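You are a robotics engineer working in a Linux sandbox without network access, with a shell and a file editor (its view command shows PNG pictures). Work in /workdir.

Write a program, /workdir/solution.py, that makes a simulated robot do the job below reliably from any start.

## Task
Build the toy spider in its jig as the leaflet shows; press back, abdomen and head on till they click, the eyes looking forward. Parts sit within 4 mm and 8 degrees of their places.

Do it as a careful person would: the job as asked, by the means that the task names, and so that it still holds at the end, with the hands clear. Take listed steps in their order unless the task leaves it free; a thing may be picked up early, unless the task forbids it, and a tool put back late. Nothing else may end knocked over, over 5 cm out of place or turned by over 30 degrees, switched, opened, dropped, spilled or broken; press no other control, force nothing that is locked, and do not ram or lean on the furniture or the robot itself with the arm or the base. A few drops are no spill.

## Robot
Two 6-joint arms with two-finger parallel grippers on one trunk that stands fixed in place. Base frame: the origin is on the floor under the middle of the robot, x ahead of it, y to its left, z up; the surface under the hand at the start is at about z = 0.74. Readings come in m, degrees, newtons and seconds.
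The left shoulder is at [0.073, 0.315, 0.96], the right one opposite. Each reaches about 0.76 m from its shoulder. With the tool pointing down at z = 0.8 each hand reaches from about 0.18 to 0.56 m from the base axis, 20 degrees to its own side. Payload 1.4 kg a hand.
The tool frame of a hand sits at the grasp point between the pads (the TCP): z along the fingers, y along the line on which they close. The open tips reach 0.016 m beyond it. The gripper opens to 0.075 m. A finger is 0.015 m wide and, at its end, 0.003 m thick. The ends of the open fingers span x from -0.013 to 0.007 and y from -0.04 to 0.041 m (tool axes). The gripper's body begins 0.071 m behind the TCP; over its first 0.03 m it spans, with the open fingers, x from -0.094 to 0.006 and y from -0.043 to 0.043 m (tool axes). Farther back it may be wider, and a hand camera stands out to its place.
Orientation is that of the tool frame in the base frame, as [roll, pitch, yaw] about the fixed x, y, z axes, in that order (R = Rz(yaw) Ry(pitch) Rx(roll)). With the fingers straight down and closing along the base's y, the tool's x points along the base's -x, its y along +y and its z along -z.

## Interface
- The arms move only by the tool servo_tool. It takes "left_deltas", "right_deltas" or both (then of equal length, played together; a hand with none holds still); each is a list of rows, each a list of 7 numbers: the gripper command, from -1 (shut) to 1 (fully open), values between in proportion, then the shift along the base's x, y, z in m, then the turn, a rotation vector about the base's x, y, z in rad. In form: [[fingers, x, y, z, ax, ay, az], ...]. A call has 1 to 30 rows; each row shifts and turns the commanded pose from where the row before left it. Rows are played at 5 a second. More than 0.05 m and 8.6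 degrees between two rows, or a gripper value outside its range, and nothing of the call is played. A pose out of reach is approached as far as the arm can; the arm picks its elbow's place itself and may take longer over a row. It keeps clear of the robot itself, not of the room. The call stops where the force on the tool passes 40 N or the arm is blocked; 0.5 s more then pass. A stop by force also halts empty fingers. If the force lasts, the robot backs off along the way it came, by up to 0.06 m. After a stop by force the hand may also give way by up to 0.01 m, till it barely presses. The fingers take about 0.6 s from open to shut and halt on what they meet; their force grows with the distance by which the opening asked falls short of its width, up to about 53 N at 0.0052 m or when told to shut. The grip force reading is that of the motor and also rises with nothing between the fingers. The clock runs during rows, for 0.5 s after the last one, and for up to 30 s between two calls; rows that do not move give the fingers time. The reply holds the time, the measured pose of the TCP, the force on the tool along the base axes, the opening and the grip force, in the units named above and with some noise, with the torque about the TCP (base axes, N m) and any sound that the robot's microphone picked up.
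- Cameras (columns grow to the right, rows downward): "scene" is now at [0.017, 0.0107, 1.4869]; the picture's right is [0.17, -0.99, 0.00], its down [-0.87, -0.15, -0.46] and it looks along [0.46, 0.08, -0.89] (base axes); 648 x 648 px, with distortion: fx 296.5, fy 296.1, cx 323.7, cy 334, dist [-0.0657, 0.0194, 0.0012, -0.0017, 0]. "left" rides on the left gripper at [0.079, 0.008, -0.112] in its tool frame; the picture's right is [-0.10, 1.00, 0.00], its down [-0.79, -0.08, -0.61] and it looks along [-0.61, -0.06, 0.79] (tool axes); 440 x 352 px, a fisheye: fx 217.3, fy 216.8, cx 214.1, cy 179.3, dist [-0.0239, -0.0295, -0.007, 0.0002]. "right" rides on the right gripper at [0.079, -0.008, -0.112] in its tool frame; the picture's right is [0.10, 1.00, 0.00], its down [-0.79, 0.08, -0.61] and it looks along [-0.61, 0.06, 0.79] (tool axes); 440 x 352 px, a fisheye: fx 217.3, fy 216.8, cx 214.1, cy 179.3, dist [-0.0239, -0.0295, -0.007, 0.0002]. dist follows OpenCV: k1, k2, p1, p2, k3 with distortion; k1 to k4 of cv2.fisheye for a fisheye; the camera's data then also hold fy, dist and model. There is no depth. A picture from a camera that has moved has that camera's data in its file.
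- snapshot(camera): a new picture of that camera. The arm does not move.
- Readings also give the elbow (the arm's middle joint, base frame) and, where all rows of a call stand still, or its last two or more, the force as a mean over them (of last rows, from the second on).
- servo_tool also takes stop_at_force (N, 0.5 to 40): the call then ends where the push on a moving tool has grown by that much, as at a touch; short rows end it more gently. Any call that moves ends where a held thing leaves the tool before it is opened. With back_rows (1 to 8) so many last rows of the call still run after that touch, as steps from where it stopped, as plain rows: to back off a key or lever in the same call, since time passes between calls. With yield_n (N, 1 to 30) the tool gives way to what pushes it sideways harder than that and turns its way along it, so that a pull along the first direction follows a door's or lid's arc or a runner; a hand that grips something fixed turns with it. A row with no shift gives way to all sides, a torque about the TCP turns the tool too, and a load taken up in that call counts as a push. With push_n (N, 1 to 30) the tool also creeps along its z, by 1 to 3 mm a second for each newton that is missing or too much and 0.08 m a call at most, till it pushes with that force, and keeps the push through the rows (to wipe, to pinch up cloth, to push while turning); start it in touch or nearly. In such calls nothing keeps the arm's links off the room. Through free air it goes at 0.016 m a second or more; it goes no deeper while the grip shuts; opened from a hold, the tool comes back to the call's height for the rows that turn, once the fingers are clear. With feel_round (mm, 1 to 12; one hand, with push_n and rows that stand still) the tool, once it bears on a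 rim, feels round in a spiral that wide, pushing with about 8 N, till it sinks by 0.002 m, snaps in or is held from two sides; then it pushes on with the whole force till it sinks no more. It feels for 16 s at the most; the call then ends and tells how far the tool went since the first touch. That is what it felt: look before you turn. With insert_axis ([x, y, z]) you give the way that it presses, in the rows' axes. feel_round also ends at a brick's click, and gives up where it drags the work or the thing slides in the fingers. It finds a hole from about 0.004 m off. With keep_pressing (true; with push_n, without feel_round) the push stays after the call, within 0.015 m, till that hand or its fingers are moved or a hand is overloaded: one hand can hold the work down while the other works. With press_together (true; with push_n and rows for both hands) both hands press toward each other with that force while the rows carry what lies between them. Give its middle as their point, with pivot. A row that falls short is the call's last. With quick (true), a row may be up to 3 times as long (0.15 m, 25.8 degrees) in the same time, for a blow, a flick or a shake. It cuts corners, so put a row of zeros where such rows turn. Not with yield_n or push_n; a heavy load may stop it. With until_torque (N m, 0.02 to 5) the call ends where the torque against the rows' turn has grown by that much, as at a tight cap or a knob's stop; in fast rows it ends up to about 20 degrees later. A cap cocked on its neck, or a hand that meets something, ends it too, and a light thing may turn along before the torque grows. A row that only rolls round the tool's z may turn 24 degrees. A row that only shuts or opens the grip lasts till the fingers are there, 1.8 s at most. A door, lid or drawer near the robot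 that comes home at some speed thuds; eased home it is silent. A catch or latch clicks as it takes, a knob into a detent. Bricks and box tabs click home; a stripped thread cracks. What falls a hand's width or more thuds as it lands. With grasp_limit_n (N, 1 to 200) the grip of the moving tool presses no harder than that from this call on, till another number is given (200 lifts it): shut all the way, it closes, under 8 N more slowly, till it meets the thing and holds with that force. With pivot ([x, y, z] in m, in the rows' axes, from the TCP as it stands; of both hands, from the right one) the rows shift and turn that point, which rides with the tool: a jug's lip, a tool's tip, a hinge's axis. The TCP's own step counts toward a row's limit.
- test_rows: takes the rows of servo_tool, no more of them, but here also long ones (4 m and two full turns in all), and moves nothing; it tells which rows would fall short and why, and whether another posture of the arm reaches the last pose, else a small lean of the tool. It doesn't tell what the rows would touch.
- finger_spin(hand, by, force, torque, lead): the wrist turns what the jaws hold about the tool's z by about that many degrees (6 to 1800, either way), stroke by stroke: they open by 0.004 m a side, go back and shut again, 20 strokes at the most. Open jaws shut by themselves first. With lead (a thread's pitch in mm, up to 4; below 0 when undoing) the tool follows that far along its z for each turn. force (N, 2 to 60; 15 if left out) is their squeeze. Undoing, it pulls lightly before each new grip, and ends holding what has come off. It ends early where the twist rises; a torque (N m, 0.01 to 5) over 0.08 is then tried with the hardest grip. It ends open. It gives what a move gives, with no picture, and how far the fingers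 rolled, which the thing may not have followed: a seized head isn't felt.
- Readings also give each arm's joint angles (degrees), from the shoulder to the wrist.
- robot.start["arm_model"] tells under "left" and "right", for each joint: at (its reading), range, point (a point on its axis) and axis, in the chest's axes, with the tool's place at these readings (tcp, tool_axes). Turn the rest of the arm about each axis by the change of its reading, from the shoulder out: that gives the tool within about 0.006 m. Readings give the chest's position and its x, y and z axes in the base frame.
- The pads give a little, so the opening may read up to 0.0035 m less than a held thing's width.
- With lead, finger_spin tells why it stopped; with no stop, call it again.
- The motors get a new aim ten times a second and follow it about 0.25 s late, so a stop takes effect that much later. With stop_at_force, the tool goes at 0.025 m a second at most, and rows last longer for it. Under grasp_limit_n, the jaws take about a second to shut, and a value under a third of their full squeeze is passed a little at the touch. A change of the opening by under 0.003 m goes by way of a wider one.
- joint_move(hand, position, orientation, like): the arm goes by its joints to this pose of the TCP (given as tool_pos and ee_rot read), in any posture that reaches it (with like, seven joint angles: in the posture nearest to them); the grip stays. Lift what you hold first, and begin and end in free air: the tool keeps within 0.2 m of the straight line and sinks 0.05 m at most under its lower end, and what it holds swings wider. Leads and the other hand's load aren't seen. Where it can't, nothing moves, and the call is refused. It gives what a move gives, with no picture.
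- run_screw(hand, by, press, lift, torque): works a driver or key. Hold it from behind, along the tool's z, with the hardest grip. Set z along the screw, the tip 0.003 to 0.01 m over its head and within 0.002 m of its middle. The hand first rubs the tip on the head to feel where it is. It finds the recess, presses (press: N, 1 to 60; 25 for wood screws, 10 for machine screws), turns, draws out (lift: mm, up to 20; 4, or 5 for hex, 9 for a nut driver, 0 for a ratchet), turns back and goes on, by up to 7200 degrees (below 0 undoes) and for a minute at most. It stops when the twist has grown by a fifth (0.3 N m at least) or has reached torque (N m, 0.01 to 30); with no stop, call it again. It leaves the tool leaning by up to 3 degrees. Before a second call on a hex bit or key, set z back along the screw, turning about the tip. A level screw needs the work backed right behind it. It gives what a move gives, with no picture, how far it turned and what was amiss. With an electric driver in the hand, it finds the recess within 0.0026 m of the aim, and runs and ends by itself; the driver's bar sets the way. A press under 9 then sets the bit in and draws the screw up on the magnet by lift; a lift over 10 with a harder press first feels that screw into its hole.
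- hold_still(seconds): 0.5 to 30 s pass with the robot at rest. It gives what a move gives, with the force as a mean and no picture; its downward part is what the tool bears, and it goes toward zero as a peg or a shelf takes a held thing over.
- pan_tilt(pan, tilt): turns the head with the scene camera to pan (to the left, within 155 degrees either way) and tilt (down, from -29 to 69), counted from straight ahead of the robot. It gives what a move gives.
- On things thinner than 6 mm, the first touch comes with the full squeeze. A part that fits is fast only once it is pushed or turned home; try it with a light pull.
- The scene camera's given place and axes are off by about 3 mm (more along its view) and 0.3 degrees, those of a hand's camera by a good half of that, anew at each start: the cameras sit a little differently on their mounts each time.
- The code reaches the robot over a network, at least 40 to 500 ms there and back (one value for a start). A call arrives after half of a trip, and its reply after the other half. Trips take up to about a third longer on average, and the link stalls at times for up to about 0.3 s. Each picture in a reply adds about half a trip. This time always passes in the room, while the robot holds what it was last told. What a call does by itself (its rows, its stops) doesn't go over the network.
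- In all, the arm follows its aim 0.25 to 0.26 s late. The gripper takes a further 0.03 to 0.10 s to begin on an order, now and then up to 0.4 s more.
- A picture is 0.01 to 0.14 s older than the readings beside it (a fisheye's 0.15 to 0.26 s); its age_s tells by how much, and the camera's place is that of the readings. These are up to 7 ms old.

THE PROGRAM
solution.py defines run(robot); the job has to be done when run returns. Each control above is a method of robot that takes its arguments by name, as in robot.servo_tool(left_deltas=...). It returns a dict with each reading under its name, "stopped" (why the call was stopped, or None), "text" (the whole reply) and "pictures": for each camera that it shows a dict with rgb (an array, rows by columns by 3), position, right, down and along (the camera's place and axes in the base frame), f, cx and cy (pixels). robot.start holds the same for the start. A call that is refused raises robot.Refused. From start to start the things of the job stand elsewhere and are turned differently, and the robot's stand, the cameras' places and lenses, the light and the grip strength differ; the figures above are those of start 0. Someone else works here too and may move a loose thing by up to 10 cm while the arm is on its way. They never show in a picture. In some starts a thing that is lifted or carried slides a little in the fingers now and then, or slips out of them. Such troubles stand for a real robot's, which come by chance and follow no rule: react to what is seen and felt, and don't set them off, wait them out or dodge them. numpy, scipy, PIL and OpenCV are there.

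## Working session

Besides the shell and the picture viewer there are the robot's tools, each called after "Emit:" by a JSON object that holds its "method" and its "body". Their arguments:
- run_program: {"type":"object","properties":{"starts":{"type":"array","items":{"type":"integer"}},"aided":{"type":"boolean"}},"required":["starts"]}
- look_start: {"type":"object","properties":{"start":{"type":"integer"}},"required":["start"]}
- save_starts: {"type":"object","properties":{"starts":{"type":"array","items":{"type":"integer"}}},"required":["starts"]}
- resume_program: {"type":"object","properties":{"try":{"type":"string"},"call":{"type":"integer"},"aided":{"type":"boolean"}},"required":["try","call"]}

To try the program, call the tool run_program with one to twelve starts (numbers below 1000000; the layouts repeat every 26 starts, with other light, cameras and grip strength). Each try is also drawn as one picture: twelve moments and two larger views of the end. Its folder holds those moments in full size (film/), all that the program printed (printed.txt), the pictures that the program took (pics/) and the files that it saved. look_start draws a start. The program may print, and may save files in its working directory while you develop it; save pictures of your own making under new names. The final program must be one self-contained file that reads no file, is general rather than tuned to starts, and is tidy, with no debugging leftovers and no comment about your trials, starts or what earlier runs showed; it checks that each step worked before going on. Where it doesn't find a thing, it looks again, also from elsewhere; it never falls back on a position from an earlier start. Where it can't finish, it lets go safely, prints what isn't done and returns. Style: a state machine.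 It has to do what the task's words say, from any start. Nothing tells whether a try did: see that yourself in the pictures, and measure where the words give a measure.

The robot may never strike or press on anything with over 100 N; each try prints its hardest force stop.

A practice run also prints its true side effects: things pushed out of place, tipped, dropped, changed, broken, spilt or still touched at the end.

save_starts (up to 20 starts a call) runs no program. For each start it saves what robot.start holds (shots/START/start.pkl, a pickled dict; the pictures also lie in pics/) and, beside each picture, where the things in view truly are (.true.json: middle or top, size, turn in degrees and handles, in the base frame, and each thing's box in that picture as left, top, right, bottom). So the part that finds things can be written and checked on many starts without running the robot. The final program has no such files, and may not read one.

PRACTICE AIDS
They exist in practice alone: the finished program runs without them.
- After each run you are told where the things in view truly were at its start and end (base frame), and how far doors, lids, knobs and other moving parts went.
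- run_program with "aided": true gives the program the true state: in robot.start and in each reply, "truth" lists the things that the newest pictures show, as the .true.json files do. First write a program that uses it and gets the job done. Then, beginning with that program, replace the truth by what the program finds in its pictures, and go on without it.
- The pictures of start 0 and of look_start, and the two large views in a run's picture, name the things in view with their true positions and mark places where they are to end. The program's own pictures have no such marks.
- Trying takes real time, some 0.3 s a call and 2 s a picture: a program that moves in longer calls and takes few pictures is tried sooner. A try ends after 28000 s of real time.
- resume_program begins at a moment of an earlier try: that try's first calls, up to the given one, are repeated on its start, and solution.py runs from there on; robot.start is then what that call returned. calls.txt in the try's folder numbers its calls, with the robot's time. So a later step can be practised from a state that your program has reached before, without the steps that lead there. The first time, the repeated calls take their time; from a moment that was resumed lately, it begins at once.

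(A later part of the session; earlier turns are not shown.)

Emit:
{"method": "run_program", "body": {"starts": [1,4,7,10,13,16,19,22], "aided": true}}

```text
start 1: the program ran to its end; ended at 500 s after 235 calls; force stops 0; side effects: none; picture: runs/025_start1/film.png
truly, at the start (base frame, m): short leg middle [0.522, 0.242, 0.775], turned 86.0 degrees; short leg middle [0.568, 0.239, 0.775], turned 86.0 degrees; long leg middle [0.615, 0.244, 0.777], turned 86.0 degrees; long leg middle [0.661, 0.242, 0.777], turned 86.0 degrees; short leg middle [0.381, -0.242, 0.775], turned -84.0 degrees; short leg middle [0.427, -0.237, 0.775], turned -84.0 degrees; long leg middle [0.473, -0.24, 0.777], turned -84.0 degrees; long leg middle [0.519, -0.235, 0.777], turned -84.0 degrees; spider back middle [0.702, 0.072, 0.752], turned 125.0 degrees; spider abdomen middle [0.68, -0.224, 0.764], turned -76.0 degrees; spider head middle [0.359, -0.061, 0.756], turned 128.0 degrees; house side middle [0.31, 0.62, 0.779], turned -90.0 degrees; bare tree middle [0.385, 0.62, 0.796], turned -90.0 degrees; slotted block middle [0.385, 0.62, 0.748], turned -90.0 degrees; window gable middle [0.46, 0.62, 0.811], turned -90.0 degrees; ball of twine middle [0.542, 0.381, 0.776], turned -94.0 degrees
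truly, at the end (base frame, m): short leg middle [0.522, 0.242, 0.775], turned 86.0 degrees; short leg middle [0.568, 0.239, 0.775], turned 86.0 degrees; long leg middle [0.615, 0.244, 0.777], turned 86.0 degrees; long leg middle [0.661, 0.242, 0.777], turned 86.0 degrees; short leg middle [0.381, -0.242, 0.775], turned -84.0 degrees; short leg middle [0.427, -0.237, 0.775], turned -84.0 degrees; long leg middle [0.473, -0.24, 0.777], turned -84.0 degrees; long leg middle [0.519, -0.235, 0.777], turned -84.0 degrees; spider back middle [0.555, 0.005, 0.781], turned 118.0 degrees; spider abdomen middle [0.615, 0.005, 0.782], turned -72.0 degrees; spider head middle [0.502, 0.005, 0.774], turned -88.0 degrees; house side middle [0.31, 0.62, 0.779], turned -90.0 degrees; slotted block middle [0.385, 0.62, 0.748], turned -90.0 degrees; window gable middle [0.46, 0.62, 0.811], turned -90.0 degrees; ball of twine middle [0.542, 0.381, 0.776], turned -94.0 degrees; treat insert middle [0.545, -0.54, 0.764], turned -80.0 degrees
In state CARRY: drop back.
In state CARRY: drop abdomen.
In state CARRY: drop head.
The spider is built.

start 4: the program ran to its end; ended at 559 s after 260 calls; force stops 0; side effects: none; picture: runs/025_start4/film.png
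truly, at the start (base frame, m): short leg middle [0.328, 0.427, 0.775], turned 81.0 degrees; short leg middle [0.374, 0.42, 0.775], turned 81.0 degrees; long leg middle [0.42, 0.421, 0.777], turned 81.0 degrees; long leg middle [0.466, 0.414, 0.777], turned 81.0 degrees; short leg middle [0.334, -0.188, 0.775], turned -71.0 degrees; short leg middle [0.378, -0.173, 0.775], turned -71.0 degrees; long leg middle [0.424, -0.165, 0.777], turned -71.0 degrees; long leg middle [0.467, -0.15, 0.777], turned -71.0 degrees; spider back middle [0.682, 0.371, 0.752], turned 88.0 degrees; spider abdomen middle [0.355, 0.011, 0.764], turned -154.0 degrees; spider head middle [0.631, -0.075, 0.756], turned 142.0 degrees; leg block middle [0.401, -0.169, 0.751], turned -71.0 degrees; ball of twine middle [0.431, 0.594, 0.776], turned -84.0 degrees; leg block middle [0.397, 0.42, 0.751], turned -99.0 degrees; house side middle [0.26, 0.77, 0.779], turned -90.0 degrees; bare tree middle [0.335, 0.77, 0.796], turned -90.0 degrees
truly, at the end (base frame, m): short leg middle [0.328, 0.427, 0.775], turned 81.0 degrees; short leg middle [0.374, 0.42, 0.775], turned 81.0 degrees; long leg middle [0.42, 0.421, 0.777], turned 81.0 degrees; long leg middle [0.466, 0.414, 0.777], turned 81.0 degrees; short leg middle [0.334, -0.188, 0.775], turned -71.0 degrees; short leg middle [0.378, -0.173, 0.775], turned -71.0 degrees; long leg middle [0.424, -0.165, 0.777], turned -71.0 degrees; long leg middle [0.467, -0.15, 0.777], turned -71.0 degrees; spider back middle [0.505, 0.155, 0.781], turned 63.0 degrees; spider abdomen middle [0.565, 0.155, 0.782], turned -120.0 degrees; spider head middle [0.452, 0.155, 0.774], turned -91.0 degrees; leg block middle [0.397, 0.42, 0.751], turned -99.0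 degrees; ball of twine middle [0.431, 0.594, 0.776], turned -84.0 degrees; treat insert middle [0.495, -0.39, 0.764], turned -80.0 degrees; party bucket middle [0.495, -0.625, 0.812], turned -180.0 degrees; bare tree middle [0.335, 0.77, 0.796], turned -90.0 degrees
In state CARRY: drop back.
In state CARRY: drop abdomen.
In state APPROACH: the abdomen is not seen where it was.
In state CARRY: drop head.
The spider is built.

start 7: the program ran to its end; ended at 2249 s after 977 calls; force stops 5, the hardest at 47 N; side effects: none; picture: runs/025_start7/film.png
truly, at the start (base frame, m): short leg middle [0.318, 0.344, 0.775], turned 91.0 degrees; short leg middle [0.364, 0.345, 0.775], turned 91.0 degrees; long leg middle [0.41, 0.354, 0.777], turned 91.0 degrees; long leg middle [0.456, 0.355, 0.777], turned 91.0 degrees; short leg middle [0.502, -0.162, 0.775], turned -75.0 degrees; short leg middle [0.547, -0.15, 0.775], turned -75.0 degrees; long leg middle [0.593, -0.146, 0.777], turned -75.0 degrees; long leg middle [0.638, -0.134, 0.777], turned -75.0 degrees; spider back middle [0.763, 0.356, 0.752], turned 102.0 degrees; spider abdomen middle [0.655, 0.08, 0.764], turned 87.0 degrees; spider head middle [0.399, -0.157, 0.756], turned -149.0 degrees; leg block middle [0.387, 0.35, 0.751], turned -89.0 degrees; treat insert middle [0.495, -0.44, 0.764], turned -80.0 degrees; spider belly middle [0.509, 0.105, 0.762], turned -90.0 degrees; party bucket middle [0.495, -0.675, 0.812], turned 180.0 degrees; ball of twine middle [0.516, 0.489, 0.776], turned -57.0 degrees
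truly, at the end (base frame, m): short leg middle [0.318, 0.344, 0.775], turned 91.0 degrees; short leg middle [0.364, 0.345, 0.775], turned 91.0 degrees; long leg middle [0.41, 0.354, 0.777], turned 91.0 degrees; long leg middle [0.456, 0.355, 0.777], turned 91.0 degrees; short leg middle [0.502, -0.162, 0.775], turned -75.0 degrees; short leg middle [0.547, -0.15, 0.775], turned -75.0 degrees; long leg middle [0.593, -0.146, 0.777], turned -75.0 degrees; long leg middle [0.638, -0.134, 0.777], turned -75.0 degrees; spider back middle [0.302, 0.028, 0.752], turned 44.0 degrees; spider abdomen middle [0.655, 0.08, 0.764], turned 87.0 degrees; spider head middle [0.399, -0.157, 0.756], turned -149.0 degrees; leg block middle [0.387, 0.35, 0.751], turned -89.0 degrees; treat insert middle [0.495, -0.44, 0.764], turned -80.0 degrees; ball of twine middle [0.516, 0.489, 0.776], turned -57.0 degrees; house side middle [0.26, 0.72, 0.779], turned -90.0 degrees; bare tree middle [0.335, 0.72, 0.796], turned -90.0 degrees
In state CARRY: drop back.
In state AIM: the left hand did not get where it should.
In state AIM: the back does not lie as was thought.
In state SET_DOWN: the left arm met something.
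In state SET_DOWN: the left arm met something.
In state APPROACH: the back is not seen where it was.
In state APPROACH: the back is not seen where it was.
In state PRESS: the left arm met something.
In state AIM: the left hand did not get where it should.
In state SET_DOWN: the left arm met something.
In state SET_DOWN: the left arm met something.
In state PICK: the back is not seen where it was.
In state AIM: the left hand did not get where it should.
In state AIM: the back does not lie as was thought.
In state CARRY: the back is not seen in the fingers.
In state PICK: the back is not seen where it was.
In state CARRY: the back slipped out of the fingers.
In state PRESS: the back does not go into its place.
In state PRESS: the back does not go into its place.
In state PRESS: the back does not go into its place.
In state PRESS: the back does not go into its place.
Too much has gone wrong to go on.
Not seen in place: the spider's back, the spider's abdomen, the spider's head.

start 10: the program ran to its end; ended at 414 s after 200 calls; force stops 0; side effects: none; picture: runs/025_start10/film.png
truly, at the start (base frame, m): short leg middle [0.425, 0.307, 0.775], turned 86.0 degrees; short leg middle [0.471, 0.304, 0.775], turned 86.0 degrees; long leg middle [0.518, 0.309, 0.777], turned 86.0 degrees; long leg middle [0.563, 0.307, 0.777], turned 86.0 degrees; short leg middle [0.544, -0.29, 0.775], turned -68.0 degrees; short leg middle [0.586, -0.272, 0.775], turned -68.0 degrees; long leg middle [0.632, -0.262, 0.777], turned -68.0 degrees; long leg middle [0.674, -0.245, 0.777], turned -68.0 degrees; spider back middle [0.414, -0.008, 0.752], turned 85.0 degrees; spider abdomen middle [0.622, -0.128, 0.764], turned -71.0 degrees; spider head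 middle [0.445, -0.189, 0.756], turned 113.0 degrees; leg block middle [0.494, 0.307, 0.751], turned -94.0 degrees; spider belly middle [0.608, 0.055, 0.762], turned -90.0 degrees; treat insert middle [0.595, -0.49, 0.764], turned -80.0 degrees; ball of twine middle [0.529, 0.459, 0.776], turned -84.0 degrees
truly, at the end (base frame, m): short leg middle [0.425, 0.307, 0.775], turned 86.0 degrees; short leg middle [0.471, 0.304, 0.775], turned 86.0 degrees; long leg middle [0.518, 0.309, 0.777], turned 86.0 degrees; long leg middle [0.563, 0.307, 0.777], turned 86.0 degrees; short leg middle [0.544, -0.29, 0.775], turned -68.0 degrees; short leg middle [0.586, -0.272, 0.775], turned -68.0 degrees; long leg middle [0.632, -0.262, 0.777], turned -68.0 degrees; long leg middle [0.674, -0.245, 0.777], turned -68.0 degrees; spider back middle [0.605, 0.055, 0.781], turned 107.0 degrees; spider abdomen middle [0.665, 0.055, 0.782], turned -41.0 degrees; spider head middle [0.552, 0.055, 0.774], turned -92.0 degrees; house side middle [0.36, 0.67, 0.779], turned -90.0 degrees; ball of twine middle [0.529, 0.459, 0.776], turned -84.0 degrees; slotted block middle [0.435, 0.67, 0.748], turned -90.0 degrees; leg block middle [0.494, 0.307, 0.751], turned -94.0 degrees; window gable middle [0.51, 0.67, 0.811], turned -90.0 degrees
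In state CARRY: drop back.
In state CARRY: drop abdomen.
In state CARRY: drop head.
The spider is built.

start 13: the program ran to its end; ended at 635 s after 291 calls; force stops 0; side effects: none; picture: runs/025_start13/film.png
truly, at the start (base frame, m): short leg middle [0.511, 0.381, 0.775], turned 97.0 degrees; short leg middle [0.556, 0.387, 0.775], turned 97.0 degrees; long leg middle [0.601, 0.401, 0.777], turned 97.0 degrees; long leg middle [0.646, 0.407, 0.777], turned 97.0 degrees; short leg middle [0.321, -0.129, 0.775], turned -119.0 degrees; short leg middle [0.361, -0.151, 0.775], turned -119.0 degrees; long leg middle [0.398, -0.18, 0.777], turned -119.0 degrees; long leg middle [0.438, -0.202, 0.777], turned -119.0 degrees; spider back middle [0.348, 0.258, 0.752], turned 148.0 degrees; spider abdomen middle [0.374, 0.001, 0.764], turned 39.0 degrees; spider head middle [0.296, 0.087, 0.756], turned 144.0 degrees; leg block middle [0.379, -0.166, 0.751], turned -119.0 degrees; spider belly middle [0.509, 0.155, 0.762], turned -90.0 degrees; leg block middle [0.578, 0.394, 0.751], turned -83.0 degrees; ball of twine middle [0.504, 0.581, 0.776], turned -76.0 degrees
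truly, at the end (base frame, m): short leg middle [0.511, 0.381, 0.775], turned 97.0 degrees; short leg middle [0.556, 0.387, 0.775], turned 97.0 degrees; long leg middle [0.601, 0.401, 0.777], turned 97.0 degrees; long leg middle [0.646, 0.407, 0.777], turned 97.0 degrees; short leg middle [0.32, -0.127, 0.775], turned -119.0 degrees; short leg middle [0.36, -0.15, 0.775], turned -120.0 degrees; long leg middle [0.396, -0.179, 0.777], turned -120.0 degrees; long leg middle [0.436, -0.202, 0.777], turned -120.0 degrees; spider back middle [0.505, 0.155, 0.781], turned 128.0 degrees; spider abdomen middle [0.565, 0.155, 0.782], turned 169.0 degrees; spider head middle [0.452, 0.155, 0.774], turned -92.0 degrees; treat insert middle [0.495, -0.39, 0.764], turned -80.0 degrees; party bucket middle [0.495, -0.625, 0.812], turned 180.0 degrees; ball of twine middle [0.504, 0.581, 0.776], turned -76.0 degrees; window gable middle [0.41, 0.77, 0.811], turned -90.0 degrees; slotted block middle [0.335, 0.77, 0.748], turned -90.0 degrees
In state CARRY: drop back.
In state CARRY: drop abdomen.
In state APPROACH: the abdomen is not seen where it was.
In state CARRY: drop head.
The spider is built.

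start 16: the program ran to its end; ended at 2178 s after 871 calls; force stops 0; side effects: none; picture: runs/025_start16/film.png
truly, at the start (base frame, m): short leg middle [0.32, 0.351, 0.775], turned 56.0 degrees; short leg middle [0.358, 0.325, 0.775], turned 56.0 degrees; long leg middle [0.401, 0.306, 0.777], turned 56.0 degrees; long leg middle [0.439, 0.281, 0.777], turned 56.0 degrees; short leg middle [0.302, -0.152, 0.775], turned -105.0 degrees; short leg middle [0.347, -0.163, 0.775], turned -105.0 degrees; long leg middle [0.389, -0.183, 0.777], turned -105.0 degrees; long leg middle [0.434, -0.194, 0.777], turned -105.0 degrees; spider back middle [0.36, 0.153, 0.752], turned 151.0 degrees; spider abdomen middle [0.575, -0.113, 0.764], turned 128.0 degrees; spider head middle [0.534, 0.223, 0.756], turned 59.0 degrees; leg block middle [0.379, 0.316, 0.751], turned -124.0 degrees; leg block middle [0.368, -0.173, 0.751], turned -105.0 degrees; spider belly middle [0.509, 0.055, 0.762], turned -90.0 degrees; ball of twine middle [0.44, 0.474, 0.776], turned -90.0 degrees
truly, at the end (base frame, m): short leg middle [0.32, 0.351, 0.775], turned 56.0 degrees; short leg middle [0.358, 0.325, 0.775], turned 56.0 degrees; long leg middle [0.401, 0.306, 0.777], turned 56.0 degrees; long leg middle [0.439, 0.281, 0.777], turned 56.0 degrees; short leg middle [0.302, -0.152, 0.775], turned -105.0 degrees; short leg middle [0.347, -0.163, 0.775], turned -105.0 degrees; long leg middle [0.389, -0.183, 0.777], turned -105.0 degrees; long leg middle [0.434, -0.194, 0.777], turned -105.0 degrees; spider back middle [0.505, 0.055, 0.781], turned -162.0 degrees; spider abdomen middle [0.565, 0.055, 0.782], turned 154.0 degrees; spider head middle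 [0.452, 0.055, 0.774], turned -89.0 degrees; ball of twine middle [0.44, 0.474, 0.776], turned -90.0 degrees; leg block middle [0.379, 0.316, 0.751], turned -124.0 degrees; house side middle [0.26, 0.67, 0.779], turned -90.0 degrees; bare tree middle [0.335, 0.67, 0.796], turned -90.0 degrees; slotted block middle [0.335, 0.67, 0.748], turned -90.0 degrees
In state CARRY: drop back.
In state APPROACH: the back is not seen where it was.
In state CARRY: the back has slid too far in the fingers.
In state CARRY: the back has slid too far in the fingers.
In state CARRY: the back has slid too far in the fingers.
In state CARRY: the back has slid too far in the fingers.
In state CARRY: drop abdomen.
In state PICK: the abdomen is not seen where it was.
In state CARRY: the abdomen is not seen in the fingers.
In state APPROACH: the abdomen is not seen where it was.
In state APPROACH: the abdomen is not seen where it was.
In state CARRY: drop head.
In state CARRY: the head has slid too far in the fingers.
In state CARRY: the head has slid too far in the fingers.
The spider is built.

start 19: the program ran to its end; ended at 811 s after 335 calls; force stops 0; side effects: none; picture: runs/025_start19/film.png
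truly, at the start (base frame, m): short leg middle [0.437, 0.298, 0.775], turned 93.0 degrees; short leg middle [0.483, 0.301, 0.775], turned 93.0 degrees; long leg middle [0.528, 0.311, 0.777], turned 93.0 degrees; long leg middle [0.574, 0.314, 0.777], turned 93.0 degrees; short leg middle [0.492, -0.299, 0.775], turned -109.0 degrees; short leg middle [0.536, -0.314, 0.775], turned -109.0 degrees; long leg middle [0.577, -0.337, 0.777], turned -109.0 degrees; long leg middle [0.62, -0.352, 0.777], turned -109.0 degrees; spider back middle [0.573, 0.172, 0.752], turned 83.0 degrees; spider abdomen middle [0.335, -0.04, 0.764], turned -143.0 degrees; spider head middle [0.229, -0.143, 0.756], turned -14.0 degrees; house side middle [0.26, 0.62, 0.779], turned -90.0 degrees; bare tree middle [0.335, 0.62, 0.796], turned -90.0 degrees; window gable middle [0.41, 0.62, 0.811], turned -90.0 degrees; slotted block middle [0.335, 0.62, 0.748], turned -90.0 degrees; ball of twine middle [0.513, 0.444, 0.776], turned -82.0 degrees
truly, at the end (base frame, m): short leg middle [0.437, 0.299, 0.775], turned 93.0 degrees; short leg middle [0.483, 0.301, 0.775], turned 93.0 degrees; long leg middle [0.528, 0.312, 0.777], turned 93.0 degrees; long leg middle [0.574, 0.314, 0.777], turned 93.0 degrees; short leg middle [0.492, -0.299, 0.775], turned -109.0 degrees; short leg middle [0.536, -0.314, 0.775], turned -109.0 degrees; long leg middle [0.577, -0.337, 0.777], turned -109.0 degrees; long leg middle [0.62, -0.352, 0.777], turned -109.0 degrees; spider back middle [0.505, 0.005, 0.781], turned 87.0 degrees; spider abdomen middle [0.794, -0.305, 0.763], turned 172.0 degrees; spider head middle [0.452, 0.005, 0.774], turned -90.0 degrees; house side middle [0.26, 0.62, 0.779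], turned -90.0 degrees; bare tree middle [0.335, 0.62, 0.796], turned -90.0 degrees; window gable middle [0.41, 0.62, 0.811], turned -90.0 degrees; slotted block middle [0.335, 0.62, 0.748], turned -90.0 degrees; ball of twine middle [0.513, 0.444, 0.776], turned -82.0 degrees
In state CARRY: drop back.
In state APPROACH: the abdomen is not seen where it was.
In state CARRY: drop abdomen.
The abdomen is not to be found.
There is no abdomen that can be grasped.
In state CARRY: drop head.
The spider is built.

start 22: the program ran to its end; ended at 810 s after 343 calls; force stops 0; side effects: none; picture: runs/025_start22/film.png
truly, at the start (base frame, m): short leg middle [0.322, 0.261, 0.775], turned 77.0 degrees; short leg middle [0.367, 0.251, 0.775], turned 77.0 degrees; long leg middle [0.414, 0.248, 0.777], turned 77.0 degrees; long leg middle [0.459, 0.238, 0.777], turned 77.0 degrees; short leg middle [0.454, -0.299, 0.775], turned -80.0 degrees; short leg middle [0.499, -0.29, 0.775], turned -80.0 degrees; long leg middle [0.546, -0.29, 0.777], turned -80.0 degrees; long leg middle [0.591, -0.282, 0.777], turned -80.0 degrees; spider back middle [0.642, -0.032, 0.752], turned -6.0 degrees; spider abdomen middle [0.305, -0.149, 0.764], turned 80.0 degrees; spider head middle [0.258, -0.252, 0.756], turned -91.0 degrees; leg block middle [0.39, 0.25, 0.751], turned -103.0 degrees; spider belly middle [0.509, -0.045, 0.762], turned -90.0 degrees; treat insert middle [0.495, -0.59, 0.764], turned -80.0 degrees; leg block middle [0.523, -0.29, 0.751], turned -80.0 degrees
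truly, at the end (base frame, m): short leg middle [0.322, 0.261, 0.775], turned 77.0 degrees; short leg middle [0.367, 0.251, 0.775], turned 77.0 degrees; long leg middle [0.414, 0.248, 0.777], turned 77.0 degrees; long leg middle [0.459, 0.238, 0.777], turned 77.0 degrees; short leg middle [0.454, -0.299, 0.775], turned -80.0 degrees; short leg middle [0.499, -0.29, 0.775], turned -80.0 degrees; long leg middle [0.546, -0.29, 0.777], turned -80.0 degrees; long leg middle [0.591, -0.282, 0.777], turned -80.0 degrees; spider back middle [0.505, -0.045, 0.781], turned -6.0 degrees; spider abdomen middle [0.565, -0.045, 0.782], turned -143.0 degrees; spider head middle [0.452, -0.045, 0.774], turned -89.0 degrees; house side middle [0.26, 0.57, 0.779], turned -90.0 degrees; bare tree middle [0.335, 0.57, 0.796], turned -90.0 degrees; window gable middle [0.41, 0.57, 0.811], turned -90.0 degrees; slotted block middle [0.335, 0.57, 0.748], turned -90.0 degrees; ball of twine middle [0.527, 0.396, 0.776], turned -101.0 degrees
In state CARRY: drop back.
In state CARRY: drop abdomen.
In state APPROACH: the abdomen is not seen where it was.
In state CARRY: the abdomen is not seen in the fingers.
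In state CARRY: the abdomen is not seen in the fingers.
In state CARRY: drop head.
The spider is built.
```

```bash
cd /workdir && ls runs | tail -30 && cat runs/025_start7/notes.txt | tail -80
```

```text
022_start117
022_start118
023_start134
023_start138
023_start140
023_start145
023_start146
023_start147
023_start148
023_start149
023_start150
023_start151
023_start152
023_start153
024_start0
024_start12
024_start15
024_start18
024_start21
024_start3
024_start6
024_start9
025_start1
025_start10
025_start13
025_start16
025_start19
025_start22
025_start4
025_start7
c919 p169 settle [-0.4  2.6 -0.7 -0.1 -0.1  0.2] 1.60
c920 p169 settle [-0.1  2.8  0.4  0.1 -0.2  0.2] 1.00
c920 p169 MISS 2.83
c920 p169 STATE PRESS t=2124
c921 p169 PRESS 8 3.00 9.85 12.53
c923 p169 STATE AIM t=2129
c924 p169 settle [-0.5  1.7 -1.6  0.1 -0.4  0.1] 0.60
c925 p170 held 0.92 [ 0.2  0.3  0.  -0.3 -1.  -0.1] 53.70
c925 p170 jig 0.82 0.12 [ 1.2 -0.9 -0.1  0.1  0.6 -0.1] belly [-0.2 -1.8 -0.7]
c925 p170 load [ 2.9  0.1 16.5 -1.2 -0.  -0.6] TRUE d[ 0.4  4.6 -0.5] z0.797 dyaw -76 tilt 0
c925 p170 miss 3.09
c926 p170 settle [ 0.   1.7  0.1 -0.1 -0.3  0. ] 0.80
c927 p170 settle [ 0.9  1.6 -0.2 -0.2 -0.4  0.2] 1.20
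c928 p170 settle [ 0.   2.2  0.1 -0.2 -0.1  0.1] 1.60
c928 p170 MISS 2.15
c928 p170 STATE PRESS t=2141
c929 p170 PRESS 9 3.00 9.47 10.78
c931 p170 STATE AIM t=2147
c932 p170 settle [-1.1  2.4  0.6  0.2 -0.  -0. ] 0.60
c933 p171 held 0.85 [ 0.3  0.2 -0.  -0.5 -1.  -0.1] 53.70
c933 p171 jig 0.82 0.15 [-0.2  0.6  0.2 -0.   0.1  0. ] belly [-0.5 -1.9 -0.6]
c933 p171 load [-0.1  2.5 14.7  0.1 -0.2 -0.1] TRUE d[ 0.1  5.3 -0.7] z0.795 dyaw -76 tilt 1
c933 p171 miss 1.88
c934 p171 settle [-0.2  2.5 -1.2 -0.1 -0.   0.1] 1.60
c935 p171 settle [-0.8  1.6 -0.4  0.2  0.  -0. ] 1.70
c936 p171 settle [-0.8  1.7 -0.  -0.2 -0.2  0. ] 1.70
c936 p171 MISS 1.80
c936 p171 STATE PRESS t=2159
c937 p171 PRESS 10 3.00 9.54 12.45
c939 p171 STATE AIM t=2165
c940 p171 settle [-0.6  1.9 -0.   0.1 -0.2 -0.1] 1.80
c941 p172 held 0.89 [ 0.2  0.2  0.  -0.6 -0.8 -0. ] 53.70
c941 p172 jig 0.86 0.14 [-1.1 -0.4 -0.2 -0.1 -0.5  0. ] belly [ 0.  -1.7 -1.3]
c941 p172 load [ 0.4 -2.7 14.9  0.3 -0.   0.7] TRUE d[0.6 4.4 0.1] z0.796 dyaw -76 tilt 1
c941 p172 miss 2.84
c942 p172 settle [-1.8  1.9  0.3  0.  -0.2 -0.1] 1.60
c943 p172 settle [ 0.8  1.7  0.2  0.1 -0.2  0.1] 1.90
c944 p172 settle [ 0.3  1.5  0.8 -0.2 -0.3  0.2] 1.70
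c944 p172 MISS 1.57
c944 p172 STATE PRESS t=2177
c945 p172 PRESS 11 3.00 9.38 13.70
c947 p172 STATE AIM t=2183
c948 p172 settle [-1.6  3.1 -0.5  0.2 -0.1 -0. ] 1.00
c949 p173 held 0.82 [ 0.2  0.1  0.3 -0.6 -1.6 -0. ] 53.70
c949 p173 jig 0.81 0.18 [-0.7  0.5 -0.1  0.  -0.5  0. ] belly [ 0.7 -1.5 -1.1]
c949 p173 load [ 6.1 -0.4 15.2  0.3 -1.  -0.2] TRUE d[ 1.9  4.4 -0.2] z0.796 dyaw -76 tilt 0
c949 p173 miss 3.07
c950 p173 settle [ 0.   2.5  0.1 -0.  -0.5  0.1] 0.60
c951 p173 settle [ 0.   2.9 -0.  -0.1 -0.4  0.1] 0.90
c952 p173 settle [-0.3  3.9 -0.2 -0.1 -0.2 -0. ] 1.50
c952 p173 MISS 3.91
c952 p173 STATE PRESS t=2195
c953 p173 PRESS 12 3.00 10.00 9.47
c955 p173 STATE AIM t=2201
c956 p173 settle [-1.2  3.1 -0.5  0.1 -0.1  0.1] 1.80
c957 p174 held 0.88 [ 0.2  0.1  0.2 -0.8 -1.3  0. ] 53.70
c957 p174 jig 0.81 0.16 [ 0.2 -0.7  0.2  0.   0.1 -0. ] belly [ 0.9 -1.7 -1.3]
c957 p174 load [-0.8  1.  15.7 -0.   0.2  0.1] TRUE d[2.3 4.8 0.3] z0.797 dyaw -76 tilt 1
c957 p174 miss 3.70
c958 p174 settle [-1.5  1.9 -1.3  0.1 -0.1  0.2] 1.60
c959 p174 settle [ 0.1  2.5 -1.2 -0.2 -0.4  0.1] 0.30
c960 p174 settle [-1.7  2.8 -1.2 -0.2  0.  -0. ] 0.90
c960 p174 MISS 3.23
c960 p174 STATE PRESS t=2213
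c961 p174 PRESS 13 3.00 10.21 10.87
c962 p174 TROUBLE the back does not go into its place
c962 p174 STATE RECOVER t=2217
c963 p174 STATE PUT_ASIDE t=2219
c963 p174 STATE CARRY t=2219
c966 p175 held 0.96 [ 0.   0.1 -0.  -0.8 -0.2 -0. ] 53.70
c966 p175 load [-4.2  2.9 75.1  0.3  1.9 -0.2] TRUE d[ 2.7 10.1 -3.8] z0.823 dyaw -76 tilt 1
c966 p175 STATE SET_DOWN t=2226
c967 p175 settle [ 3.6 -0.6  8.1  0.2 -0.3 -0. ] 1.90
c968 p175 down 763.55 1.23
c969 p175 down 761.88 1.47
c970 p175 down 761.27 6.92
c970 p175 STATE RELEASE t=2235
c973 p175 STATE CHOOSE t=2239
c973 p175 STATE FINISH t=2239
c977 p176 cpu 204.08
```

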